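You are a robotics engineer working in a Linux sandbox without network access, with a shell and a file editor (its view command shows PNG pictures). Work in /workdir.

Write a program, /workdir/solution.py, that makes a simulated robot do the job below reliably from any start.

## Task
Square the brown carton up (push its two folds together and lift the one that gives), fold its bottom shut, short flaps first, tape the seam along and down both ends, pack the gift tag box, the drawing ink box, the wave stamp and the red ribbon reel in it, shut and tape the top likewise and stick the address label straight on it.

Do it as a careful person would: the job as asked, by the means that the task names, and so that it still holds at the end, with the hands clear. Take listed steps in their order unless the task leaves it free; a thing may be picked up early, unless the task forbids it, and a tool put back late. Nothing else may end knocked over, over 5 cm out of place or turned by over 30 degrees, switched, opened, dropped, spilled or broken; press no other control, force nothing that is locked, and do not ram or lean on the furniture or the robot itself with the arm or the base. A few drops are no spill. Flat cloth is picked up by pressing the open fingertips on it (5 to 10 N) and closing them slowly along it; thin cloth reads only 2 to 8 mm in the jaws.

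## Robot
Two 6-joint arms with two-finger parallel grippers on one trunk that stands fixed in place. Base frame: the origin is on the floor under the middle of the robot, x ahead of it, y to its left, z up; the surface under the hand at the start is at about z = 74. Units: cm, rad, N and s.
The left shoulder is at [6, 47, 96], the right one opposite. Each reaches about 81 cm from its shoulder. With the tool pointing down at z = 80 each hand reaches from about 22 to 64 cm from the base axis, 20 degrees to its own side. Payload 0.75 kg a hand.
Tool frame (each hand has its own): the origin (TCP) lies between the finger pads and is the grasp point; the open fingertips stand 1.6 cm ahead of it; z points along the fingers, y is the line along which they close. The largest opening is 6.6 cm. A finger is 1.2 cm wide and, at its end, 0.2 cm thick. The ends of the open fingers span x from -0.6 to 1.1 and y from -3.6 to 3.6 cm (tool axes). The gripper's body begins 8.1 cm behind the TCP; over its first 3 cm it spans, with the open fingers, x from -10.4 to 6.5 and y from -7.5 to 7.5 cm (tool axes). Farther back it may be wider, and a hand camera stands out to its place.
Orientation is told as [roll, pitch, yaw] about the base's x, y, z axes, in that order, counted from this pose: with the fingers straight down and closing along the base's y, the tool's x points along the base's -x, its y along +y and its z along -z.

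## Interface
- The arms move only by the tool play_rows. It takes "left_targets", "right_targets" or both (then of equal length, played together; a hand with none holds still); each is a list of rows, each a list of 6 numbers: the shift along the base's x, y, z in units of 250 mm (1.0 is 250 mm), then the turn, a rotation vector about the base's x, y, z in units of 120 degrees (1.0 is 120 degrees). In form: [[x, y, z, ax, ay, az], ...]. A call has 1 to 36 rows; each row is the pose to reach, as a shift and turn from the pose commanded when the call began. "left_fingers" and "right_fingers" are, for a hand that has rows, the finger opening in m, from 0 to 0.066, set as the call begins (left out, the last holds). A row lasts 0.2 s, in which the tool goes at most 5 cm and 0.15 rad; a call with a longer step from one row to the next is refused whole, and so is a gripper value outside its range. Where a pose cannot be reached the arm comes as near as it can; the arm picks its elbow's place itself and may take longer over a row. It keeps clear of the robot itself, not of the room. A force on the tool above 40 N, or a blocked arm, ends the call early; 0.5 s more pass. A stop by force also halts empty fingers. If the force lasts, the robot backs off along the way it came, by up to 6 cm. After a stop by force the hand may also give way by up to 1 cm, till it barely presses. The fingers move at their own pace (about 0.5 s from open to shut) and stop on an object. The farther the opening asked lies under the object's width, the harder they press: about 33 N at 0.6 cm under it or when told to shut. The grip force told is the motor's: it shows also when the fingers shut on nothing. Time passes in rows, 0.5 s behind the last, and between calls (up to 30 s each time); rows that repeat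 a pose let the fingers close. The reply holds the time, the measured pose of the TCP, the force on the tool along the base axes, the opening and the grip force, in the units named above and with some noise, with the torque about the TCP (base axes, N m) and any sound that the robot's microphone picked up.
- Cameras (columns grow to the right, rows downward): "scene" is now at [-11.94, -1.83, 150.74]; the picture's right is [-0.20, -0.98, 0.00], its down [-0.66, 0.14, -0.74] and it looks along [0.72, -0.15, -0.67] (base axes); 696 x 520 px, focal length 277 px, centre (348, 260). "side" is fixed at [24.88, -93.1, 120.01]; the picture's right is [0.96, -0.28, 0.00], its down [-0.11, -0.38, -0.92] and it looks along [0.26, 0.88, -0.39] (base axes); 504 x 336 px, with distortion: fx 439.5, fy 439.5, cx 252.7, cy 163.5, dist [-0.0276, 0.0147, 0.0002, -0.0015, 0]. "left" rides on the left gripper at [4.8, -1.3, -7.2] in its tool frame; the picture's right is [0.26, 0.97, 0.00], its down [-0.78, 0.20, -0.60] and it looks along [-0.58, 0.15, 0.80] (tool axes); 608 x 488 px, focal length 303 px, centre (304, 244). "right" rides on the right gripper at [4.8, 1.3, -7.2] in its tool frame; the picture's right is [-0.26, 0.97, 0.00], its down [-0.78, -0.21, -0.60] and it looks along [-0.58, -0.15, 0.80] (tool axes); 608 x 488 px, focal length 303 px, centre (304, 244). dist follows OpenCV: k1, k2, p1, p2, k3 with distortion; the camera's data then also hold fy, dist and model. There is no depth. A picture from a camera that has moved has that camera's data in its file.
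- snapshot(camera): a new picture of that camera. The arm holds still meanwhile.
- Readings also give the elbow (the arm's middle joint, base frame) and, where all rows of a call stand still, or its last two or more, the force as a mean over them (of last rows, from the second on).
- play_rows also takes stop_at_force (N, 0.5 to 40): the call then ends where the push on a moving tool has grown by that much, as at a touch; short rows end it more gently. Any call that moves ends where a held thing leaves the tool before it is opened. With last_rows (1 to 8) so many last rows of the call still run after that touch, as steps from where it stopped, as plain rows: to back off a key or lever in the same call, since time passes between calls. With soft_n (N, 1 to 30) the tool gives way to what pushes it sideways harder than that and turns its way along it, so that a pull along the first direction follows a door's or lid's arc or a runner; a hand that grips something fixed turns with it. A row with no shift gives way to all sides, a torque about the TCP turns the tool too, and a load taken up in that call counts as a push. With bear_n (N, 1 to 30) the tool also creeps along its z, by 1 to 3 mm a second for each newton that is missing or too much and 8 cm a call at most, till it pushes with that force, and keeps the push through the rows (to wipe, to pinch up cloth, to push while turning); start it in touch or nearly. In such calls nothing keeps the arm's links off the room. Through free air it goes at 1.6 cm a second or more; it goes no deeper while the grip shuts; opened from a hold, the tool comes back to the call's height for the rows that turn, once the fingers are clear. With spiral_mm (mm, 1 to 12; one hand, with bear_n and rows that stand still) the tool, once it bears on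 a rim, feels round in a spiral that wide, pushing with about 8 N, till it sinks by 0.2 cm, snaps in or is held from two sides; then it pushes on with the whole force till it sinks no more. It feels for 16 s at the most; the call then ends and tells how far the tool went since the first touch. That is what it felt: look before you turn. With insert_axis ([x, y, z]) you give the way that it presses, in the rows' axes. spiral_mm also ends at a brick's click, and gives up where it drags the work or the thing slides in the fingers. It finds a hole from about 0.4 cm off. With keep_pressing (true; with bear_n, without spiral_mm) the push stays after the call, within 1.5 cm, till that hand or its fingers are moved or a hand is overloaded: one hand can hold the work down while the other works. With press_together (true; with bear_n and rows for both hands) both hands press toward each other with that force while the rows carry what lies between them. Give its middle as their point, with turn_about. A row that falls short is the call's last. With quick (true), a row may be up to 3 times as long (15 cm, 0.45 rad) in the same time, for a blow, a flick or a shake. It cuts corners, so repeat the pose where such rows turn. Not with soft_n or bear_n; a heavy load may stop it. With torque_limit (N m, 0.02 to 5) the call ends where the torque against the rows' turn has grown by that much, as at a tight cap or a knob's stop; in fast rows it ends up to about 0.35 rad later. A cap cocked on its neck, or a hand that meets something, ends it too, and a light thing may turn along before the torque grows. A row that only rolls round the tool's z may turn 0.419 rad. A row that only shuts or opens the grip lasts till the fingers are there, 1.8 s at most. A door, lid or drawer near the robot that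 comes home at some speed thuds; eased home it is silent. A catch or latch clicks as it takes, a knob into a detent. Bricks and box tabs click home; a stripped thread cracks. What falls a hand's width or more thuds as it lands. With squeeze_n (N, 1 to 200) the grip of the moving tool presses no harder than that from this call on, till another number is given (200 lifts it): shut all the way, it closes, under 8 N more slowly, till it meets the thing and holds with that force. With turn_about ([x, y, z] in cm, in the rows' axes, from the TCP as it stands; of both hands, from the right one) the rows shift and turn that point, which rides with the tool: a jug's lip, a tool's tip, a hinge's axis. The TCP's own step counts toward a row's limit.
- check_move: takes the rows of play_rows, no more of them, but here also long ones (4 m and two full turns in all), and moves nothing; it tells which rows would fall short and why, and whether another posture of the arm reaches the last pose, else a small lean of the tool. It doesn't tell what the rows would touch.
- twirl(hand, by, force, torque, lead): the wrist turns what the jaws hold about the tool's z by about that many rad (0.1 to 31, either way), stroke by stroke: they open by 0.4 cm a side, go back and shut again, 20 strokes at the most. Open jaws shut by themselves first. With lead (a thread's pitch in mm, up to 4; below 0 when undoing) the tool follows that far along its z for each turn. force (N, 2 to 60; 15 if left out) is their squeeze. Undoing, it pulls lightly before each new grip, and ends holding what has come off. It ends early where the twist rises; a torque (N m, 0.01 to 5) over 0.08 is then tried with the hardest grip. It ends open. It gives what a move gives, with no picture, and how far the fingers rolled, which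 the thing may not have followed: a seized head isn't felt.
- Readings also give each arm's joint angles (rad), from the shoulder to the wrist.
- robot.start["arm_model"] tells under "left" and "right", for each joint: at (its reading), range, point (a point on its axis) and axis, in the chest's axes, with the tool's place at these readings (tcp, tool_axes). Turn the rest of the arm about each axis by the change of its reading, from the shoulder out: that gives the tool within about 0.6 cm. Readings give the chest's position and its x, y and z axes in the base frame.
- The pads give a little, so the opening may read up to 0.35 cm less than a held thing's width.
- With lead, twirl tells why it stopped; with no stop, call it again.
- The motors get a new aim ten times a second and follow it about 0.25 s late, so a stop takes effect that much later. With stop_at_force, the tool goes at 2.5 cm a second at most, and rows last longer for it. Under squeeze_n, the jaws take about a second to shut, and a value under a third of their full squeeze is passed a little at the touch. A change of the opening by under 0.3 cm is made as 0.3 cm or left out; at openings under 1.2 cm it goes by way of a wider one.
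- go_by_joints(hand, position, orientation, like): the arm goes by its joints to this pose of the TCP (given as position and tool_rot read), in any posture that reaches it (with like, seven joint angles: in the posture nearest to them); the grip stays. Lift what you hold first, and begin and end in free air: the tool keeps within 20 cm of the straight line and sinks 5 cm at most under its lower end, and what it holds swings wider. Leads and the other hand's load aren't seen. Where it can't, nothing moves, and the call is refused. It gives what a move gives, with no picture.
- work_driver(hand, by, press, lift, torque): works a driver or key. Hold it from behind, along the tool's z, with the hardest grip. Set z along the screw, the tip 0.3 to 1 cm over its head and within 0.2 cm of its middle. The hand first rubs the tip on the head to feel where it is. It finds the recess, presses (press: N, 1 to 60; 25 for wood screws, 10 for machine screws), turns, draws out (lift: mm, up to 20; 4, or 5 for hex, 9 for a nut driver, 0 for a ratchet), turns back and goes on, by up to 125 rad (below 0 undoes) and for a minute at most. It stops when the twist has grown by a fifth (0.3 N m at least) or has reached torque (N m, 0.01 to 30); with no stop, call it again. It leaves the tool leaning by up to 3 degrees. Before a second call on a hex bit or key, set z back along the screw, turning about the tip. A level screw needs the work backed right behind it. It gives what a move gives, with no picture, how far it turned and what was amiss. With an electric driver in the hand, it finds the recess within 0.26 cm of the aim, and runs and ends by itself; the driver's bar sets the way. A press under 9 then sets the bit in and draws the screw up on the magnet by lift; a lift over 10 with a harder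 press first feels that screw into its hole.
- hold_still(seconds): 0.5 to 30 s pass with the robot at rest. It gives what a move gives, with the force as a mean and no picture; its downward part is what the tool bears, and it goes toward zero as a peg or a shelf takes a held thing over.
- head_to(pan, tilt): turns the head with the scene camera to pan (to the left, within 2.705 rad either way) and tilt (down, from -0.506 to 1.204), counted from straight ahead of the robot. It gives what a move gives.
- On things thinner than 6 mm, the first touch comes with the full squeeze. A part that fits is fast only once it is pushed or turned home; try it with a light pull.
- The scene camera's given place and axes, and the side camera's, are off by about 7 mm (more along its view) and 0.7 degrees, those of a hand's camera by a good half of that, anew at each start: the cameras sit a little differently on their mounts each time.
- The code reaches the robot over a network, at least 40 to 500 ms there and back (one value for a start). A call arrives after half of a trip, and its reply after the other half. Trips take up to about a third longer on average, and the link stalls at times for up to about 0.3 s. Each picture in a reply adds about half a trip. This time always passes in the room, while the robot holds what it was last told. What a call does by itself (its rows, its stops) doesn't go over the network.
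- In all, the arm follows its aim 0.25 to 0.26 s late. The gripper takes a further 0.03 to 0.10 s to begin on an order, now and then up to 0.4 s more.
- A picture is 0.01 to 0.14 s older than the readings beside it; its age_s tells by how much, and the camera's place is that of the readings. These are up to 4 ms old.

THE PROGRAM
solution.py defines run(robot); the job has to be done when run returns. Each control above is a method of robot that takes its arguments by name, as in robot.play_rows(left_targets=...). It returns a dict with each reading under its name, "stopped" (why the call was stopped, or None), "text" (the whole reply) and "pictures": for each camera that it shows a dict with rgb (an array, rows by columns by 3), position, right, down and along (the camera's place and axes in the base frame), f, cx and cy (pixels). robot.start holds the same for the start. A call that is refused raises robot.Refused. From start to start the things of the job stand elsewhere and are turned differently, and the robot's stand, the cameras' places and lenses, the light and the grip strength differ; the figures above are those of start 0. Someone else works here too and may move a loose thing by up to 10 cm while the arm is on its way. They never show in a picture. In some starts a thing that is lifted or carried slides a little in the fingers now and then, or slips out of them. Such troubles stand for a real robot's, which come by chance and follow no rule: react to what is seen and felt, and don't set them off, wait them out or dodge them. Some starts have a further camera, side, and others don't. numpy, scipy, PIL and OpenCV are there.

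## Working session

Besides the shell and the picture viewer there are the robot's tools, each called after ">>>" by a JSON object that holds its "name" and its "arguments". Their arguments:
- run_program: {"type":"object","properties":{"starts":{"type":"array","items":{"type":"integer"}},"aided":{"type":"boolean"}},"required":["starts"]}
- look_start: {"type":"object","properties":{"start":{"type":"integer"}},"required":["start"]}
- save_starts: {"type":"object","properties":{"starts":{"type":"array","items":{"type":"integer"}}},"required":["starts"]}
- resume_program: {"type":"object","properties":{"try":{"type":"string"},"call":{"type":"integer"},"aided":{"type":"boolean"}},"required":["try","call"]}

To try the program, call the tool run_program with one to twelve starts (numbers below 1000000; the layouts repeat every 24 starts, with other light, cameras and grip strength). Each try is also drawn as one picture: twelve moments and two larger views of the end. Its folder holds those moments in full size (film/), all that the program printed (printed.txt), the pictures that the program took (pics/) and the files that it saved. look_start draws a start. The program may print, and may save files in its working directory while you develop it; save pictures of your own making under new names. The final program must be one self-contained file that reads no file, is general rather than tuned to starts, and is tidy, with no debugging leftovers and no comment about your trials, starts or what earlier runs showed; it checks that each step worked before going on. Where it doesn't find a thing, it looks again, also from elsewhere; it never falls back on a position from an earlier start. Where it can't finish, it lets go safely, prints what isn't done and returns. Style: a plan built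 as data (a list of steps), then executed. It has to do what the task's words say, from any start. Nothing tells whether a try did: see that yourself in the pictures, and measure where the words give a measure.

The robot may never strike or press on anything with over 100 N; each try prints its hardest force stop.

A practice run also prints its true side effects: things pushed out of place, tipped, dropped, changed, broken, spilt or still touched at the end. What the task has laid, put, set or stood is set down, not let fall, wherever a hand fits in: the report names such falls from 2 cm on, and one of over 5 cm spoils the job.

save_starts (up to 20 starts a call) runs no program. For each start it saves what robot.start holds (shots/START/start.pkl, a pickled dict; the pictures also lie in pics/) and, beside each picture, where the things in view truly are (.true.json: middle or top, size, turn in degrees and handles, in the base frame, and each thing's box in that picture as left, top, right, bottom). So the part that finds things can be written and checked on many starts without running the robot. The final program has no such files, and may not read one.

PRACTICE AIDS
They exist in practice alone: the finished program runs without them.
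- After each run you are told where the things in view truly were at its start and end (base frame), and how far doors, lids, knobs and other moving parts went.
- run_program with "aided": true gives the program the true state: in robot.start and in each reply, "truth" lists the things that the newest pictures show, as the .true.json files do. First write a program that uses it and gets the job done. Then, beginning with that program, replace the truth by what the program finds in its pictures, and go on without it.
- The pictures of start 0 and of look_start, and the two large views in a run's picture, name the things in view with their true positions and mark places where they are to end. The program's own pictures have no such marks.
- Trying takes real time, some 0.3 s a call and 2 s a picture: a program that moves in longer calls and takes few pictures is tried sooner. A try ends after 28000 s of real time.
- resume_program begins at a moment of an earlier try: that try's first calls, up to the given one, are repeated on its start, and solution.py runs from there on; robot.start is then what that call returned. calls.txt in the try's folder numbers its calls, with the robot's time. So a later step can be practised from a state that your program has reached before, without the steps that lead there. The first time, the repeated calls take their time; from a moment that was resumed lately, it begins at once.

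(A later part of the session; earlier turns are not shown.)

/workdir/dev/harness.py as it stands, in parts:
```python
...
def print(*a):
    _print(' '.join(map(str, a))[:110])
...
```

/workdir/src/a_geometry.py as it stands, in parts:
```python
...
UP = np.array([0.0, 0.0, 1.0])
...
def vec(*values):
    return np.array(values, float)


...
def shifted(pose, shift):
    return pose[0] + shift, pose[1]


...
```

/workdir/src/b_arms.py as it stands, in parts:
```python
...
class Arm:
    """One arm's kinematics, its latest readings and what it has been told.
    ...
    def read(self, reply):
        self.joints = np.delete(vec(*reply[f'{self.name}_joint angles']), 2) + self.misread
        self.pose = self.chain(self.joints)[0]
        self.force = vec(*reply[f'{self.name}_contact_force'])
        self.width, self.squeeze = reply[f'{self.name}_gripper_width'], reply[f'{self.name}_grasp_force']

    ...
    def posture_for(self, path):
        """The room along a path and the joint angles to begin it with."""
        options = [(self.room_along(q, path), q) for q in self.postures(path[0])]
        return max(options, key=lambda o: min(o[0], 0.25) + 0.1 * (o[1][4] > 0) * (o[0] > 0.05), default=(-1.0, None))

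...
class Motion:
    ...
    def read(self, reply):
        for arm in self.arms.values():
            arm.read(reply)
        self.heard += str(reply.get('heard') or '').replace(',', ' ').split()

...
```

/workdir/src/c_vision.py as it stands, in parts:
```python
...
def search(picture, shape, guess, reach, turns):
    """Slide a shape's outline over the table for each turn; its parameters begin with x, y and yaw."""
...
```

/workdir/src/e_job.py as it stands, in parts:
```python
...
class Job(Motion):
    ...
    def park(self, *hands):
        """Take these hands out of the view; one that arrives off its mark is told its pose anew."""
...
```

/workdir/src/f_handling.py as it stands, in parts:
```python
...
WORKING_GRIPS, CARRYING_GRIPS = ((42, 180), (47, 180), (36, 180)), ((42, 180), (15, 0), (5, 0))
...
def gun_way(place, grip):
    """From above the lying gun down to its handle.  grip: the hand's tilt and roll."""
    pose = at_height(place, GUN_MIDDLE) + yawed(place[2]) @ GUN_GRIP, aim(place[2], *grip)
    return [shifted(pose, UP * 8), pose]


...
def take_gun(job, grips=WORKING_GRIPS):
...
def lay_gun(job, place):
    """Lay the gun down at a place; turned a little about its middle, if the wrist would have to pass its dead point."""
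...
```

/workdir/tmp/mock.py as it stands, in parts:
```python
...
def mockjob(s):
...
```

```bash
cd /workdir; ls runs | grep -E '^09[012]' | tr '\n' ' '; echo; for r in 091 092; do for s in $(ls runs | grep ^$r | sed 's/.*start//'); do g=$(grep -o 'right_grasp_force: [0-9.]*' runs/${r}_start$s/text.txt | awk '{print int($2)}' | sort -n | awk '{a[NR]=$1} END{print a[int(NR*0.9)]}'); if [ $g -lt 27 ]; then echo "== $r $s g$g"; python3 tmp/ne3.py $r $s | cut -c1-240; fi; done; done
```

```text
090_start2 090_start3 090_start5 090_start8 091_start11 091_start13 091_start14 091_start15 091_start17 091_start18 091_start19 091_start20 091_start21 091_start22 091_start23 091_start9 092_start10 092_start14 092_start16 092_start17 092_start18 092_start2 092_start21 092_start22 092_start23 092_start4 092_start6 092_start8 
== 091 14 g25
14 889 w2.2 (-10.0 1.1 y1 F3 r) (-12.5 1.3 y0 F3) (-12.8 -1.7 y1 F0) (-11.6 -2.5 y0 F-4) (-11.5 -4.9 y-3 F-3) (-11.7 -7.0 y-3 F-4 sr) (-11.7 -8.5 y-3 F-4)
     954 blues -57 -23 -3
14 1654 w2.2 (-9.9 1.3 y0 F2) (-13.1 1.3 y1 F3) (-13.0 -1.6 y1 F-1) (-11.7 -2.1 y1 F-3 r) (-11.6 -4.4 y2 F-3 r) (-11.6 -6.2 y2 F-1 sr) (-11.6 -7.2 y2 F-4 r)
     1718 blues -60 -57 -56
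== 091 15 g26
15 661 w2.2 (-9.2 1.2 y0 F4 r) (-12.2 1.4 y0 F4) (-12.1 -1.5 y0 F-1) (-11.7 -2.7 y0 F-6 r) (-11.5 -4.5 y-1 F-4 r) (-11.6 -6.4 y-1 F-5) (-11.6 -7.8 y0 F-6)
     713 blues -33 -32 -35
15 1255 w2.2 (-9.1 1.3 y0 F3 r) (-12.0 1.7 y0 F4) (-11.8 -1.4 y-1 F1) (-11.5 -2.4 y1 F-4 r) (-11.6 -4.4 y2 F-3 r) (-11.6 -6.2 y1 F-1 sr) (-11.6 -7.1 y2 F-4 r)
     1307 blues -13 -16 -21
== 091 18 g22
18 676 w2.3 (-8.7 1.1 y-1 F3 r) (-12.5 0.9 y-2 F5) (-12.3 -1.8 y-1 F-1) (-11.6 -3.1 y-1 F-5) (-11.7 -5.4 y-2 F-4) (-11.6 -7.1 y-1 F-6) (-11.5 -8.5 y1 F-8)
     729 blues 0 1 1
18 835 w2.3 (-9.9 1.1 y1 F4 r) (-13.5 0.9 y1 F4) (-13.2 -1.9 y2 F0) (-11.7 -2.6 y0 F-2) (-11.7 -5.2 y-1 F-3) (-11.5 -7.2 y-2 F-4) (-11.7 -9.1 y0 F-6)
     887 blues 0 2 1
18 989 w2.3 (-8.8 1.1 y0 F4 r) (-12.4 1.0 y0 F3) (-12.6 -2.0 y0 F-1) (-11.7 -3.2 y0 F-2) (-11.6 -5.3 y-2 F-3) (-11.5 -7.1 y-2 F-5) (-11.6 -8.4 y-1 F-5)
     1042 blues -2 0 -1
     1137 TROUBLE in check the bottom tape : the left arm cannot follow its path at [47. -10. 95.] ['check_tape:211
     1147 blues -2 -2 -2
     1228 TROUBLE in check the bottom tape : the left arm cannot follow its path at [47. -9. 95.] ['check_tape:2114
     1239 blues 0 -1 1
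     1333 TROUBLE in check the bottom tape : the left arm cannot follow its path at [47. -9. 95.] ['check_tape:2114
     1343 blues 0 0 3
     1406 TROUBLE in check the bottom tape : the tape does not stick ['check_tape:2114', 'tape_seam:2084', 'start_t
== 091 21 g23
21 688 w2.3 (-10.2 1.1 y2 F3 r) (-14.1 0.5 y2 F3) (-13.8 -2.3 y3 F-1) (-11.7 -2.4 y2 F-3) (-11.6 -5.0 y-1 F-2) (-11.6 -7.1 y-3 F-5) (-11.6 -8.5 y-3 F-4)
     739 blues 0 0 0
     756 TROUBLE in check the bottom tape : stopped in row 5 (right hand): the held thing left the tool; the comman
     766 blues -1 0 0
21 878 w2.3 (-10.0 1.0 y2 F2 r) (-13.6 0.9 y2 F4) (-13.5 -2.1 y2 F0) (-11.8 -2.7 y1 F-3) (-11.5 -4.7 y0 F-3) (-11.5 -6.9 y-1 F-5) (-11.6 -8.5 y-1 F-4)
     930 blues 0 1 1
     947 TROUBLE in check the bottom tape : stopped in row 2 (right hand): the held thing left the tool; the comman
     958 blues 0 0 0
21 1059 w2.2 (-13.1 -1.3 y0 F3) (-13.3 1.0 y3 F4) (-13.5 -1.8 y3 F-0) (-11.8 -2.4 y2 F-3) (-11.7 -5.2 y1 F-3) (-11.6 -7.0 y0 F-4) (-11.5 -8.5 y1 F-5)
     1111 blues 1 0 0
21 1218 w2.2 (-12.6 -1.1 y1 F1) (-12.7 1.2 y2 F4) (-13.2 -1.8 y3 F0) (-11.6 -2.5 y2 F-4) (-11.6 -4.5 y3 F-4) (-11.7 -6.6 y4 F-4 r) (-11.6 -7.8 y4 F-5)
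     1270 blues -45 -46 -49
     1744 TROUBLE in tape the top : nothing is felt under the fingers ['tape_seam:2083', 'hold_flaps:2009', 'press:
21 1839 w2.2 (-9.2 1.2 y0 F3 r) (-12.5 1.2 y1 F3) (-12.4 -1.5 y1 F-0) (-11.6 -2.9 y2 F-3) (-11.6 -5.3 y2 F-2 srsr) (-11.6 -6.9 y2 F-3 r) (-11.6 -7.9 y1 F-3)
     1888 blues -38 -11 0
21 1983 w2.2 (-9.2 1.2 y-1 F4 r) (-12.5 1.2 y0 F4) (-12.4 -1.6 y0 F-0) (-11.5 -3.0 y1 F-4 r) (-11.6 -5.2 y1 F-3 r) (-11.5 -6.7 y1 F-2 sr) (-11.7 -7.9 y1 F-4)
     2033 blues -50 -52 -49
== 091 22 g0
== 092 14 g14
== 092 18 g22
     575 TROUBLE in tape the bottom : stopped in row 2 (right hand): the held thing left the tool; the commanded po
     603 TROUBLE in tape the bottom : stopped in row 2 (right hand): the held thing left the tool; the commanded po
18 717 w2.3 (-9.5 1.2 y1 F3 r) (-13.5 0.5 y2 F3) (-13.5 -1.2 y3 F-1) (-11.8 -1.7 y2 F-4) (-11.8 -3.6 y1 F-3) (-11.6 -5.5 y0 F-4 r) (-11.7 -7.4 y-2 F-5) (-11.5 -8.6 y-1 F-5)
     770 blues -42 -41 -47
18 1287 w2.2 (-9.2 1.1 y1 F4 r) (-12.6 0.9 y1 F4) (-12.6 -0.8 y1 F0) (-11.7 -1.7 y2 F-3) (-11.7 -3.7 y2 F-4 r) (-11.5 -5.2 y2 F-6 rsr) (-11.6 -7.1 y1 F-2 r) (-11.7 -8.2 y1 F-2)
     1340 blues -11 -15 -20
== 092 21 g23
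21 718 w2.3 (-10.2 1.0 y3 F4 r) (-13.7 0.5 y2 F4) (-13.8 -1.3 y2 F-1) (-11.8 -1.3 y1 F-4 r) (-11.7 -3.6 y1 F-5) (-11.6 -5.6 y-1 F-3) (-11.4 -7.4 y-2 F-4) (-11.6 -8.7 y-3 F-4)
     770 blues 2 1 1
21 874 w2.3 (-9.9 1.1 y3 F3 r) (-13.4 0.6 y2 F3) (-13.8 -1.2 y2 F0) (-11.6 -1.2 y1 F-2) (-11.7 -3.7 y1 F-4) (-11.7 -5.7 y1 F-5 sr) (-11.7 -7.1 y1 F-5) (-11.6 -8.0 y1 F-5)
     926 blues -2 -8 -48
21 1032 w2.3 (-9.3 1.2 y-2 F3) (-13.4 0.8 y-1 F2) (-13.3 -1.1 y-1 F0) (-11.5 -1.4 y-2 F-4) (-11.5 -3.6 y-2 F-4) (-11.5 -5.6 y-1 F-5) (-11.6 -2.8 y-2 F-5) (-11.5 -3.0 y-2 F-5) (-11.6 -4.7 y-2 F-5) (-11.6 -1.9 y-3 F-6) (-11.5 -2.0 y-4 F-5) (-
     1096 blues -57 -58 -57
21 1613 w2.2 (-9.2 1.1 y2 F3 r) (-12.3 1.4 y1 F3) (-12.3 -0.4 y1 F0) (-11.6 -1.8 y0 F-4) (-11.5 -3.5 y0 F-5 r) (-11.5 -5.3 y0 F-5 rsr) (-11.6 -6.9 y-1 F-1 r) (-11.6 -8.1 y-1 F-3)
     1664 blues -36 -43 -48
== 092 4 g20
     642 TROUBLE in tape the bottom : the right arm cannot follow its path at [62. -14. 107.] ['tape_seam:2104', 's
4 802 w2.2 (-12.9 -1.5 y-2 F2) (-13.2 1.2 y1 F2) (-14.0 -1.0 y0 F2) (-11.6 -1.3 y0 F-2) (-11.5 -3.2 y-1 F-3) (-11.5 -5.5 y-2 F-4) (-11.7 -2.5 y-3 F-5) (-11.5 -3.0 y-3 F-4) (-11.5 -5.2 y-5 F-5) (-11.6 -1.9 y-6 F-6) (-11.6 -2.5 y-7 F-5) (-11.
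4 1028 w2.2 (-13.2 -1.7 y-1 F3) (-13.8 0.8 y1 F3) (-14.2 -1.3 y1 F0) (-11.5 -1.6 y0 F-5) (-11.6 -3.2 y-1 F-4) (-11.6 -5.4 y-2 F-3) (-11.7 -2.6 y-2 F-4) (-11.4 -3.2 y-4 F-4) (-11.4 -4.9 y-4 F-6) (-11.6 -2.1 y-4 F-6) (-11.5 -2.3 y-6 F-5) (-11
4 1200 w2.2 (-13.0 -1.2 y-1 F2) (-13.4 0.9 y1 F2) (-14.1 -0.9 y1 F1) (-11.8 -0.7 y0 F-1) (-11.5 -2.8 y0 F-2) (-11.7 -5.2 y0 F-5) (-11.7 -1.8 y1 F-5) (-11.6 -2.8 y-1 F-5 r) (-11.6 -4.4 y-1 F-5 r) (-11.7 -6.0 y-1 F-5) (-11.6 -7.3 y-1 F-6)
     1260 blues -62 -61 -70
4 1792 w2.2 (-12.4 -1.0 y0 F1) (-13.0 0.9 y1 F3) (-13.2 -1.1 y2 F3) (-11.6 -1.1 y1 F-3) (-11.7 -3.5 y1 F-3) (-11.7 -5.2 y1 F-5 r) (-11.8 -7.2 y1 F-3 sr) (-11.6 -8.2 y0 F-5)
     1844 blues -14 -17 -17
== 092 6 g23
```

```bash
cd /workdir; awk '$1>=1640' runs/093_start101/log.txt | grep -v ' part \| stage \|gun est' | cut -c1-260 | head -30; echo; awk '$1>=1060 && $1<=1130' runs/093_start22/log.txt | cut -c1-200 | head -40; sed -n '/^GUN_/p;/^WORKING/p;/^CARRY/p' src/*.py; sed -n '/^def gun_way/,/^def take_gun/p' src/f_handling.py
```

```text
1640 heard snap
1645 #1181 tape the top
1661 #1187 put the tape gun back
1668 box [44.2 -10.1 -32.3 -1.6 85. 88.4 90. 87.3] 1.0 1.0 0.9
1668 TRUE c [44.5 -10. 79.2] ex -31.7 ez [0.0, 0.0, 1.0] th 89 bt90 ft90 lb90 lt91
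1668 blues -54 -56 -58 -59 -58 -59 -61 -61 -62 -61
1668 blues -28 -8 1
1668 box [44.2 -10.1 -32.3 -1.6 84.9 88.2 90. 86.5] 1.0 1.0 0.9
1668 TRUE c [44.5 -10. 79.2] ex -31.7 ez [0.0, 0.0, 1.0] th 89 bt90 ft90 lb90 lt91
1676 gun (42, 180) [47.4 -53.2 9.5] [48.3 -51.7 -0.]
1684 TROUBLE in check the top tape : the right arm cannot follow its path at [53. -52. 90.] ['check_tape:2200', 'tape_seam:2149', 'get_ready_to_tape:2137']
1692 box [44.2 -10.1 -32.3 -1.5 84.8 88. 90. 86.4] 1.0 1.0 0.9
1692 TRUE c [44.5 -10. 79.2] ex -31.7 ez [-0.0, 0.0, 1.0] th 89 bt90 ft90 lt91
1692 blues -57 -59 -57 -58 -60 -60 -58 -63 -63 -59
1692 blues -27 -8 1
1692 box [44.2 -10.1 -32.3 -1.4 84.8 87.9 90. 86.3] 1.0 1.0 0.9
1692 TRUE c [44.5 -10. 79.2] ex -31.7 ez [-0.0, 0.0, 1.0] th 89 bt90 ft90 lt91
1698 TROUBLE in check the top tape : the right arm cannot follow its path at [53. -52. 90.] ['check_tape:2200', 'tape_seam:2149', 'get_ready_to_tape:2137']
1706 box [44.2 -10.1 -32.3 -1.4 84.7 88. 90. 86.2] 1.0 1.0 0.9
1706 TRUE c [44.5 -10. 79.2] ex -31.7 ez [0.0, 0.0, 1.0] th 89 bt90 ft90 lb90 lt91
1706 blues -57 -57 -59 -59 -59 -63 -62 -61 -63 -60
1706 blues -29 -10 -1
1706 box [44.2 -10.1 -32.3 -1.4 85. 87.9 90. 86.2] 1.0 1.0 0.9
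1706 TRUE c [44.5 -10. 79.2] ex -31.7 ez [0.0, 0.0, 1.0] th 89 bt90 ft90 lb90 lt91
1712 TROUBLE in check the top tape : the right arm cannot follow its path at [53. -52. 90.] ['check_tape:2200', 'tape_seam:2149', 'get_ready_to_tape:2137']
1721 box [44.2 -10.1 -32.3 -1.5 84.8 88.1 90. 86.3] 1.0 1.0 0.9
1721 TRUE c [44.5 -10. 79.2] ex -31.7 ez [-0.0, 0.0, 1.0] th 89 bt90 ft90 lt91
1721 blues -59 -55 -55 -57 -57 -59 -58 -61 -60 -62
1721 blues -28 -6 2
1721 box [44.2 -10.1 -32.3 -1.5 84.9 88.1 90. 86.4] 1.0 1.0 0.9

1063 box [42.1 -10.1 -30.1 1.4 51.7 53. 84.2 88.] 1.0 0.9 0.9
1063 TRUE c [42.1 -10. 79.2] ex -30.3 ez [0.0, 0.0, 1.0] th 90 bt50 ft50 lb90 lt87
1063 flaps (-25, 64) (0, 66) (25, 86) (52, 98) (74, 94)
1063 #775 fold the far long top flap
1063 box [42.1 -10.1 -30.1 1.3 51.7 53.3 83.7 88.] 1.0 0.9 0.9
1063 TRUE c [42.1 -10. 79.2] ex -30.3 ez [0.0, 0.0, 1.0] th 90 bt50 ft50 lb90 lt87
1071 gun (42, 180) [42.2 -63. 0.] [42. -62.8 -0.]
1077 span 49.8
1091 held 0.5 [-3.9 6.3 22.8]
1091 box [42.3 -10.1 -30. 0.3 94. 93.6 89.4 90.] 1.0 0.9 0.5
1091 TRUE c [42.1 -10.1 79.2] ex -30.0 ez [-0.0, -0.0, 1.0] th 90 bb90 bt90 fb90 ft90 lb90 lt90 rt90
1091 raised? 0 52.0 85.8 100.0
1091 raised? 1 52.2 83.6 100.0
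1097 part tape 11.5 4 0.0
1097 gun est [14.9 -0.1 1.6] bank 0 TRUE [14.6 1.2 1.6] bank -6 yaw -1 lean 11 F [2. 2. -2.] 0.0 0.1
1097 TROUBLE in tape the top : the tape gun is not to be seen in the hand ['tape_seam:2155', 'start_tape:2090']
1107 box [42.3 -10. -30.4 -0.6 93.3 92.3 89.5 86.1] 0.8 0.9 0.9
1107 TRUE c [42.1 -9.9 79.2] ex -30.3 ez [-0.0, -0.0, 1.0] th 90 bt53 ft53 lb90 lt87
1107 span 49.9
1118 held 0.6 [-3.3 2.8 20.7]
1118 box [42.3 -10. -30.4 -0.1 93.5 93.6 89.1 90.] 1.0 0.9 0.5
1118 TRUE c [42.1 -10. 79.2] ex -30.5 ez [0.0, -0.0, 1.0] th 90 bb90 bt90 fb90 ft90 lb90 lt90 rt90
1118 raised? 0 52.0 84.8 97.0
1118 raised? 1 52.1 77.8 98.0
1124 part tape 11.5 4 0.1
1124 part tape 22.4 4 -0.9
1124 gun est [14.7 0.8 1.6] bank -4 TRUE [14.3 0.9 1.4] bank -5 yaw 2 lean 10 F [-4. -5. -7.] 0.4 -3.9
1125 part tape 11.5 4 0.1
1125 part tape 22.4 5 -0.1
1125 part blue -2.0 2 0.3
1125 gun est [15. 0.2 2.1] bank -2 TRUE [14.7 0.3 1.9] bank -2 yaw 0 lean 12 F [-4. -4. -6.] 0.2 -0.7
1125 firmness 1.1 32.8
1128 stage 15 -3 4 w 2.2 1
1128 part tape 11.3 5 0.1
1128 part tape 23.9 1 -0.1
1128 part blue -3.0 4 0.2
1128 gun est [15. 0.1 -2.9] bank -1 TRUE [14.6 0.2 -3.] bank -1 yaw -2 lean 3 F [-5. -6. -6.] 0.1 -0.3
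1130 stage 14.5 -6 0 w 2.2 1
1130 part tape 12.3 4 0.0
1130 part blue -2.5 5 0.1
GUN_PARTS = [('blue', cuboid((-6.55, 6.55), (-1.05, 1.05), (-1.4, 1.4))), ('tape blue', drum(12.45, 2.7, 5.3, (-2.5, 2.5))),
GUN_MIDDLE = TABLE + 2.9
GUN_GRIP, GUN_CENTRE = vec(4.5, 0, -0.5), vec(9.4, 1.8, 0)
GUN_HULL = np.vstack([cuboid((-6.5, 24.7), (-4.4, 1), (-2.9, 2.9)), drum(12.6, 2.5, 5.3, (-2.9, 2.9), 8)])
GUN_WEIGHT = 4.4
WORKING_GRIPS, CARRYING_GRIPS = ((42, 180), (47, 180), (36, 180)), ((42, 180), (15, 0), (5, 0))
def gun_way(place, grip):
    """From above the lying gun down to its handle.  grip: the hand's tilt and roll."""
    pose = at_height(place, GUN_MIDDLE) + yawed(place[2]) @ GUN_GRIP, aim(place[2], *grip)
    return [shifted(pose, UP * 8), pose]


def easiest(arm, ways):
    """The key of the first way that leaves the joints room enough, else of the one that leaves most."""
    return max(ways, key=lambda key: min(arm.posture_for([shifted(ways[key][0], UP * 3)] + ways[key])[0], 0.12))


def take_gun(job, grips=WORKING_GRIPS):
```

```bash
cd /workdir; sed -n 2130,2140p runs/093_start101/solution.py 2>/dev/null || sed -n 2130,2140p solution.py; cat tmp/t.py | head -70
```

```text
def get_ready_to_tape(job):
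    """Have the gun in the hand, and the carton where the gun reaches round its far end."""
    for force, reach in ((4, 57), (7, 57), (9, 57.5), (12, 58), (12, 58.5)):
        find_box(job)
        if is_placed(job, -9, -29, 4.5):
            take_gun(job)
            log('span', job.right.span(gun_at(job, *TO_FAR_END[0][:3])))
            if job.right.span(gun_at(job, *TO_FAR_END[0][:3])) < reach:
                return
exec(open('/workdir/tmp/mock.py').read())
import traceback,warnings; warnings.simplefilter('ignore')
log=tc=tg=ti=arms=lambda *a,**k: None
def touch_table(job,p): job.move(p)
Motion.feel=lambda s,p: (s.move(p),dict.fromkeys(p,0.))[1]
Arm.squeeze=property(lambda s:20,lambda s,v:None)
Arm.force=property(lambda s:vec(0,0,20),lambda s,v:None)
def look_closely(job,h,g): return g.place.copy()
def see_long_flap(job,k): return find_box(job).folds[k]
def check_unmoved(job): pass
def is_on_feeder(job,p): return False
def rise_of(job,h): return h
_li=lies_inside
def lies_inside(job,g):
    try: _li(job,g)
    except AttributeError: pass
    return True
def wall_angle(job,*a):
    job.tube[3]=next(A); job.floor = max(LOW_FLOOR, TABLE + WIDTH * sind(min(job.tube[3], 90)) + 4); return job.tube[3]
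def refine(pic,shape,guess,*a,**k): return Fit(np.array(guess,float),1,1,1)
def find_box(job,park=HANDS):
    if park: job.park(*park)
    if SP and job.box.middle[2]<80 and job.box.folds[0]==0: SP.pop(); job.box.folds[:2]=0 if SP else -27
    job.floor = job.box.middle[2] + LONG_HINGE + FLAP * max(map(cosd, job.box.folds)) + 2.5
    return job.box
def stands(job): job.park(); return job.box is not None
def find_gun(p,g,r): return g
def find_label(p,g,r): return g if r==8 else None
def find_goods(p,goods,g,r): return g.copy()
def sight_gun(job,*t): job.gun_hold=(vec(4.7,0,0),aim(0,BETA,180)); return 3
def bare_spots(p,b,s): return s if traceback.extract_stack()[-2].name=='turn_over' else []
def seam_hues(p,b,s): return np.array([[[0,0],[1,1],[0,0]]]*len(s))
def looks_raised(*a): return False
class H(list):
    def __contains__(s,x): return True
Job.heard=property(lambda s:H(),lambda s,v:None)
for st,edge,hd,BETA in ((0,28,18,42),(21,35,18,52),(16,23,12,58),(22,28,24,36),(2,30,18,45),(16,28,18,45)):
    job,m=mockjob(st); job.edge=edge; job.tube=vec(max(42.5,edge+8.5)-1,-15.5,hd,2,TABLE); A=iter((90,90,90,90)); SP=[1,1,1]
    job.gun_home=job.gun; job.gun=vec(edge+12,-63,0)
    for g,(x,y) in zip(job.goods,shelf_spots(job)): g.place=vec(x,y,heading_of(vec(x,y,0)-job.right.shoulder),TABLE)
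    print(st,job.label)
    for p in PLAN[6:]:
        m.width=lambda h,w:max(w,next(g for g in GOODS if g.name==p[2]).size[1] if p[1] is pack else 2.1 if p[1] in (tape_seam,park_gun,return_gun,check_tape) and h=='right' else .3 if p[1] in (turn_round,fold_long_flap,fold_short_flaps,stand_up) else 0)
        m.least=9; t0=m.t; m.clear=9; L=job.label; m.blocks=[(L[:3]+level(L[2])*2.6,6,6,81.45),(L[:3],5.7,3.8,81.5)]
        try:
            p[1](job,*p[2:])
            if m.clear<1.5 and p[1] is not take_label: print('    FEEDER',p[0],round(m.clear,1),m.cwhere)
            if m.least<.12: print('    ',p[0],round(m.least,2),m.where)
        except Trouble as e: print(edge,hd,p[0],e,[f.name+':'+str(f.lineno) for f in traceback.extract_tb(e.__traceback__)][1:]); break
    else: print('ok',m.t,m.gbj,m.calls)
```

```bash
cd /workdir; cat > tmp/t20.py <<'E'
exec(open('/workdir/tmp/mock.py').read())
import traceback,warnings; warnings.simplefilter('ignore')
log=tc=tg=ti=arms=lambda *a,**k: None
def find_gun(p,g,r): return g
Arm.squeeze=property(lambda s:20,lambda s,v:None)
rng=np.random.default_rng(0)
def trial(place,grips):
    job,m=mockjob(5); job.edge=30; job.floor=90; job.park()
    m.width=lambda h,w:max(w,2.1)
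    job.gun=vec(*place); job.gun_home=vec(*place)
    rooms=[round(job.right.posture_for([shifted(w[0],UP*3)]+w)[0],2) for w in (gun_way(job.gun,g) for g in grips)]
    try:
        take_gun(job,grips); lay_gun(job,vec(42,-63,0)); return rooms,'ok'
    except Trouble as e: return rooms,str(e),[f.name for f in traceback.extract_tb(e.__traceback__)][2:5]
print(trial((48.3,-51.7,0),WORKING_GRIPS)); print(trial((48.3,-51.7,0),CARRYING_GRIPS))
bad=0
for i in range(60):
    p=(rng.uniform(40,50),rng.uniform(-57,-46),rng.uniform(-15,25))
    for G in (WORKING_GRIPS,CARRYING_GRIPS):
        r=trial(p,G)
        if r[1]!='ok': print(np.round(p),G is WORKING_GRIPS,r)
E
time python3 tmp/t20.py; head -30 tmp/mock.py | cut -c1-200
```

```text
([-1.0, np.float64(0.13), -1.0], 'the right hand cannot reach [ 53. -52.  84.]', ['travel'])
([-1.0, np.float64(0.39), 0.57], 'ok')
[ 46. -54. -13.] True ([-1.0, 0.04, -1.0], 'the right hand cannot reach [ 51. -55.  84.]', ['travel'])
[ 42. -48.   7.] True ([np.float64(0.1), 0.14, -1.0], 'the right arm cannot follow its path at [ 46. -47.  94.]', ['travel', 'lift', 'move'])
[ 43. -52. -14.] True ([np.float64(0.06), 0.09, -1.0], 'the right arm cannot follow its path at [ 47. -53.  90.]', ['travel', 'move', 'play'])
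[ 47. -53. -10.] True ([-1.0, -0.03, -1.0], 'the right hand cannot reach [ 51. -53.  84.]', ['travel'])
[ 47. -51.  -3.] True ([-1.0, 0.03, -1.0], 'the right hand cannot reach [ 52. -51.  84.]', ['travel'])
[ 44. -51.  -2.] True ([np.float64(0.05), 0.03, -1.0], 'the right hand cannot reach [ 48. -51.  84.]', ['travel'])
[ 48. -54. -13.] True ([-1.0, 0.02, -1.0], 'the right hand cannot reach [ 52. -55.  84.]', ['travel'])
[ 44. -55. -11.] True ([-0.08, -0.08, -1.0], 'the right hand cannot reach [ 48. -56.  84.]', ['travel'])
[ 42. -47.  -0.] True ([-0.05, -0.06, -1.0], 'the right hand cannot reach [ 46. -47.  84.]', ['travel'])
[ 44. -46.   5.] True ([np.float64(0.04), 0.05, -1.0], 'the right arm cannot follow its path at [ 49. -46.  90.]', ['travel', 'move', 'play'])
[ 48. -52.  -6.] True ([-1.0, -0.06, -1.0], 'the right hand cannot reach [ 53. -52.  84.]', ['travel'])
[ 48. -47.  -4.] True ([-1.0, 0.09, -1.0], 'the right hand cannot reach [ 53. -47.  84.]', ['travel'])
[ 40. -49. -14.] True ([np.float64(0.14), 0.23, np.float64(0.04)], 'the right arm cannot follow its path at [ 45. -50.  91.]', ['travel', 'lift', 'move'])
[ 40. -49. -14.] False ([np.float64(0.14), np.float64(0.21), np.float64(0.47)], 'the right arm cannot follow its path at [ 45. -50.  91.]', ['travel', 'lift', 'move'])
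[ 41. -48. -12.] True ([np.float64(0.14), 0.24, np.float64(0.04)], 'the right arm cannot follow its path at [ 45. -49.  91.]', ['travel', 'lift', 'move'])
[ 41. -48. -12.] False ([np.float64(0.14), np.float64(0.22), np.float64(0.48)], 'the right arm cannot follow its path at [ 45. -49.  91.]', ['travel', 'lift', 'move'])
[ 46. -54.  -5.] True ([-1.0, 0.09, -1.0], 'the right hand cannot reach [ 50. -55.  84.]', ['travel'])
[ 49. -55. -10.] True ([-1.0, -0.08, -1.0], 'the right hand cannot reach [ 53. -55.  84.]', ['travel'])
[ 48. -51.  -3.] True ([-1.0, -0.02, -1.0], 'the right hand cannot reach [ 53. -51.  84.]', ['travel'])
[ 46. -48.  -9.] True ([np.float64(0.05), np.float64(0.18), -1.0], 'the right arm cannot follow its path at [ 50. -48.  94.]', ['travel', 'lift', 'move'])
[ 40. -53. -12.] True ([-0.02, -0.03, -1.0], 'the right hand cannot reach [ 45. -54.  84.]', ['travel'])
[ 41. -53.   2.] True ([np.float64(0.14), 0.27, np.float64(0.05)], 'the right arm cannot follow its path at [ 45. -53.  91.]', ['travel', 'lift', 'move'])
[ 41. -53.   2.] False ([np.float64(0.14), np.float64(0.23), np.float64(0.48)], 'the right arm cannot follow its path at [ 45. -53.  91.]', ['travel', 'lift', 'move'])
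[ 49. -51.  -1.] True ([-1.0, 0.1, -1.0], 'the right hand cannot reach [ 53. -51.  84.]', ['travel'])
[ 50. -54.  -8.] True ([-1.0, -0.06, -1.0], 'the right hand cannot reach [ 54. -54.  84.]', ['travel'])
exec(open('/workdir/tmp/lib.py').read())
class Refused(Exception): pass
DENSE=np.vstack([cuboid(np.linspace(-10.4,3,6),(-2.5,0,2.5),(-10,-13.5)),cuboid((-3,3),(-3,3),np.linspace(-10,-30,8)),cuboid((-2.2,2.2),np.linspace(-8,8,7),(-9.5,))])
class Mock:
    """kinematics only"""
    Refused=Refused
    def __init__(m,s):
        m.start=pickle.load(open(f'/workdir/shots/{s}/start.pkl','rb')); m.r=dict(m.start); m.A={h:Arm(h) for h in HANDS}; m.t=0; m.calls=0; m.gbj=0; m.cmd={}
        for h,a in m.A.items(): a.read(m.start); m.cmd[h]=a.pose
        m.width=lambda h,w: w; m.least=9
    def reply(m):
        m.calls+=1
        for h,a in m.A.items():
            m.r[h+'_position']=a.pose[0]; m.r[h+'_tool_rot']=Rotation.from_matrix(a.pose[1]@TOOL_DOWN).as_euler('xyz'); m.r[h+'_joint angles']=np.insert(a.joints,2,0)
        m.r['t']=m.t; return dict(m.r)
    def play_rows(m,**k):
        for h,a in m.A.items():
            if h+'_targets' in k:
                p,R=m.cmd[h]; last=(p,R)
                for row in k[h+'_targets']:
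                    pose=(p+vec(*row[:3])*25,exp_rot(vec(*row[3:])*math.pi/1.5)@R); g=gap(last,pose); assert g[0]<=5 and g[1]<=.15,g; last=pose
                    q=a.nearest(pose,a.joints)
                    if q is None or min((q-LOW_STOPS+vec(0,0,.15,0,0,0)).min(),(HIGH_STOPS-q).min())<0: raise Trouble(f'MOCK limit {h} {pose[0]} {q}')
                    a.joints=q; w=norm(a.chain(q)[2]-a.shoulder); rm=np.minimum(q-LOW_STOPS,HIGH_STOPS-q); kk=rm.argmin()
                    if getattr(m,'blocks',None):
                        c=clearance(pose[0]+np.vstack([hand_points(m.r[h+'_gripper_width']),DENSE])@pose[1].T,m.blocks)
                        if c<m.clear: m.clear=c; m.cwhere=(h,np.round(pose[0]).tolist())
                    if rm[kk]<m.least: m.least=rm[kk]; m.where=(h,int(kk)+1,np.round(pose[0]).tolist(),round(w,1))
                a.pose=m.cmd[h]=pose; n=len(k[h+'_targets'])
                if h+'_fingers' in k: m.r[h+'_gripper_width']=m.width(h,k[h+'_fingers']*100)
real	0m10.346s
user	0m10.135s
sys	0m0.321s
```

```bash
cd /workdir; sed -n '/^def tg/,/^def /p' dev/harness.py; cat tmp/fy.py; python3 tmp/fy.py 093 | cut -c1-200 | head -50; grep -h ' gun (' runs/09[123]*/log.txt | awk '{print $3,$4}' | sort | uniq -c
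```

```text
def tg(*fit):
    job = SPY.job; box = job.box; G = job.right.pose[1] @ job.gun_hold[1].T; t = true_gun(SPY.fresh, G); c = true_carton(); B = np.array([box.along, box.across, UP])
    o = ['gun est', B @ (on_gun(job, ROLLER) - box.top), 'bank', round(math.degrees(G[2, 2]))]
    if t and c:
        ex = c[1][:, 0] * np.sign(c[1][:, 0] @ box.along); B = np.array([ex, np.cross(UP, ex), UP])
        o += ['TRUE', B @ (t[0] + t[1] @ ROLLER - c[0] - UP * 5.25), 'bank', round(math.degrees(t[1][2, 2])), 'yaw', round(math.degrees(t[1][:, 2] @ ex)), 'lean', round(math.degrees(math.atan2(t[1][:, 0] @ ex, -t[1][2, 0])))]
    log(*o, 'F', np.round(B @ job.right.force), *fit)
def arms(tag='', hands=HANDS):
import glob,re,sys,numpy as np
num=r'(-?[\d.]+)'
rows=[]
for d in sorted(sum([glob.glob('/workdir/runs/%s_*'%r) for r in sys.argv[1:]],[])):
    T=open(d+'/text.txt').read()
    g=[float(b) for a,b in re.findall(r'right_gripper_width: ([\d.]+)\nright_grasp_force: ([\d.]+)',T) if 2.1<float(a)<2.25 and float(b)>8]
    if not g: continue
    snd=[(float(re.search(r't: ([\d.]+)',b)[1]),re.search(r'heard: (.*)',b)[1]) for b in T.split('\n#') if 'heard: ' in b and re.search(r't: ([\d.]+)',b)]
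    cur=None;prev=0;top=0
    for l in open(d+'/log.txt'):
        if 'turn the carton over' in l: top=1
        m=re.search(r'^(\d+) stage '+num+' '+num+' '+num+' w '+num,l)
        if m: t=int(m[1]); cur=[float(x) for x in m.groups()[1:]]; s=''.join(''.join(w[0] for w in x.replace(',',' ').split()) for tt,x in snd if max(prev,t-3.2)+0.5<tt<=t+0.5); prev=t; continue
        m=re.search(r'gun est \[([^\]]*)\].*TRUE \[([^\]]*)\] bank '+num+' yaw '+num+' lean '+num+r' F \[([^\]]*)\]',l)
        if m and cur:
            e,tr,F=[np.array([float(x) for x in m[i].split()]) for i in (1,2,6)]
            if cur[0]==11.6 and cur[1]==-4: rows.append((round(np.median(g)),d[15:].replace('_start','/'),t,top,cur[3],e[0],*tr,float(m[3]),float(m[4]),float(m[5]),F[0],F[2],s))
            cur=None
print('g run t top w est | along across z bank yaw lean F Fz')
for r in sorted(rows,key=lambda r:(r[0],r[1],r[2])):
    if r[0]<=25 or 'r' not in r[-1]: print(*[f'{x:g}' if isinstance(x,float) else x for x in r])
R=np.array([r[4:14] for r in rows if r[0]>25 and 'r' in r[-1]]); print(R.mean(0).round(1),R.min(0),R.max(0))
g run t top w est | along across z bank yaw lean F Fz
20 93/4 702 0 2.6 8 12 -0.3 -5.3 4 14 10 11 -4 
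20 93/4 713 0 2.7 7 12 -0.8 -5.9 5 15 10 13 -5 
20 93/4 723 0 2.7 4.5 11.8 -0.1 -6.6 2 13 10 11 -6 
20 93/4 734 0 2.7 2.7 11.8 0.2 -7.2 0 10 10 11 -5 
20 93/4 868 0 2.7 8.1 11.8 0.2 -5 2 10 9 11 -4 r
20 93/4 1025 0 2.6 8.1 11.5 -2.3 -4.9 5 10 8 10 -5 
20 93/4 1035 0 2.8 6.6 11.8 -3.3 -5.5 8 13 10 13 -4 
20 93/4 1046 0 2.8 5.9 11.9 -4.5 -5.8 12 15 9 14 -6 
20 93/4 1056 0 2.8 5.3 11.9 -3.9 -6.5 11 14 9 16 -6 
20 93/4 1098 0 2.4 7.2 11.6 0.9 -7.3 -1 7 7 8 -5 
20 93/4 1108 0 2.6 6.2 11.7 -0.9 -7.6 2 8 9 6 -7 
20 93/4 1119 0 2.7 5.4 11.8 -2.2 -8.1 4 11 9 8 -7 
20 93/4 1129 0 2.8 3.6 11.8 -3.5 -8.7 8 14 8 8 -9 
22 93/101 642 0 2.4 9.5 11.6 0.1 -4.9 -1 0 6 13 -4 r
22 93/101 804 0 2.5 9.4 11.6 -0.7 -4.9 2 8 7 14 -3 r
22 93/101 1431 1 2.4 9.6 11.6 -0.1 -5.1 1 5 7 14 -6 rsr
22 93/101 1553 1 2.5 8.9 11.7 -0 -6.3 1 8 8 11 -6 r
22 93/18 627 0 2.4 9.1 11.7 0.4 -4.6 -1 1 7 12 -3 r
22 93/18 1226 1 2.4 9.1 11.4 0.6 -5 -1 3 6 11 -5 rsr
22 93/18 1387 1 2.4 8.6 11.7 0.1 -5.9 1 4 8 11 -5 r
22 93/18 1537 1 2.5 8.5 11.6 -0.3 -5.1 2 8 7 12 -5 rsr
25 93/14 830 0 2.3 9.7 11.4 0.4 -4.9 -1 3 6 11 -4 r
25 93/14 1586 1 2.3 9.6 11.6 0.5 -4.9 -1 3 6 11 -5 rsr
33 93/23 626 0 2.2 10.7 11.4 -0.1 -5.3 -1 -1 4 7 -7 
[ 2.2 10.4 11.6  0.4 -4.7 -1.4  0.2  4.5  9.5 -5.4] [ 2.2 10.  11.4 -0.1 -5.2 -2.  -2.   4.   7.  -6. ] [ 2.3 11.1 11.7  0.8 -4.1 -1.   3.   6.  13.  -3. ]
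     17 (15, 0)
    106 (42, 180)
```

```bash
cd /workdir; cat > tmp/ne4.py <<'E'
import glob,re,sys,numpy as np
num=r'(-?[\d.]+)'
for d in sorted(sum([glob.glob('/workdir/runs/%s_*'%r) for r in sys.argv[1:]],[])):
    cur=None; out=[]
    for l in open(d+'/log.txt'):
        m=re.search(r'^(\d+) stage '+num+' '+num+' '+num+' w '+num,l)
        if m: t=int(m[1]); cur=[float(x) for x in m.groups()[1:]]; continue
        m=re.search(r'gun est \[([^\]]*)\].*TRUE \[([^\]]*)\] bank '+num+' yaw '+num+' lean '+num+r' F \[([^\]]*)\]',l)
        if m and cur:
            e,tr,F=[np.array([float(x) for x in m[i].split()]) for i in (1,2,6)]
            if cur[0]==-11.6 and cur[2] in (55,57,59): out.append(f'{e[2]-cur[1]:.1f}/{F[2]:.0f}' + ('*' if tr[2]>0.1 else '')+(';' if cur[2]==59 else ''))
            cur=None
    print(d[14:],*out)
E
python3 tmp/ne4.py 092 093 | cut -c1-260
```

```text
092_start10 0.4/-2 0.2/-1 0.1/-2; 0.5/-2 0.1/-2 0.0/-2;
092_start14
092_start16 -0.4/-4 0.8/-2 0.3/-2; 0.2/-2 -0.1/-3 -0.3/-2;
092_start17 0.3/-2 0.3/-2 0.1/-2; 0.3/-2 0.2/-2 -0.3/-2;
092_start18 0.4/-3 0.2/-1 0.0/-2; 0.6/-2 0.2/-1 0.0/-2;
092_start2 0.3/-2 0.3/-2 0.1/-3; 0.4/-2 0.2/-2 -0.2/-2;
092_start21 0.8/-1 0.1/-2 0.0/-2; 0.7/-1 0.1/-1 -0.1/-0; 0.4/-2 0.2/-2 -0.1/-1; -0.5/-8 0.3/-0 0.1/-2; -0.4/-7 0.4/-1 -0.1/-2; 0.5/-1 0.1/-1 -0.2/-1;
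092_start22 -0.1/-4 0.7/-1 0.2/-1; 0.4/-1 0.3/-2 0.1/-3;
092_start23 0.2/-3 0.5/-2 0.1/-2; 0.4/-2 0.1/-2 -0.1/-3;
092_start4 0.5/-3 0.5/-2 0.0/-2; -0.4/-8 0.3/-2 -0.1/-2; -0.4/-7 0.4/-3 0.0/-1; 0.2/-3 0.5/-2 0.1/-1; -0.4/-8 0.2/-2 0.0/-1; -0.5/-7 0.4/-2 0.0/-2; 0.8/-1 0.2/-2 -0.1/-3; -0.2/-6 0.0/-2 -0.1/-0; 0.8/-2 0.2/-2 0.0/-1;
092_start6
092_start8 0.3/-2 0.2/-2 0.0/-2; 0.5/-2 0.0/-2 0.1/-1;
093_start101 1.1/2* 1.8/6* 2.1/9*; -0.5/-3* 0.7/4* 1.3/10*; -1.3/-5* -0.2/3* 0.9/7*; 0.2/-3 0.3/-1 0.1/-2; 0.9/1* 1.7/6* 2.2/9*; -0.5/-5* 0.6/2* 1.0/5*; 1.3/4* 1.8/7* 1.8/7*; -0.7/-2* 0.7/5* 1.1/8*; -1.2/-3* -0.1/2* 0.6/3*;
093_start14 0.3/-3 0.2/-2 -0.1/-2; 0.9/0 0.0/-2 -0.1/-2;
093_start17
093_start18 1.1/2* 1.9/6* -0.3/-1; -0.9/-8 0.2/-2 -0.1/-0; 1.0/2* 1.7/6* 1.9/7*; -0.5/-2* 0.5/4* -0.8/-1; -1.1/-7 -0.2/-2 -0.1/-2; 1.4/4* 1.7/7* 1.8/9*; 0.3/-3 0.0/-2 0.1/-1;
093_start21
093_start22 0.3/-3 0.3/-2 0.0/-2; 0.6/-2 0.1/-3 0.0/-1;
093_start23 0.3/-3 0.3/-2 0.0/-2; 0.7/-1 0.1/-2 0.0/-1;
093_start4 0.2/-4 0.4/-2 0.2/-2; -0.4/-8 0.3/-2 0.1/-2; -0.5/-8 0.4/-2 0.0/-2;
093_start6 0.3/-3 0.5/-2 0.0/-2; 0.4/-2 0.0/-2 0.0/-2;
093_start96 1.0/0 0.0/-0 0.1/-2; 0.8/1 -0.2/-1 -0.1/-2;
093_start97
093_start99
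```

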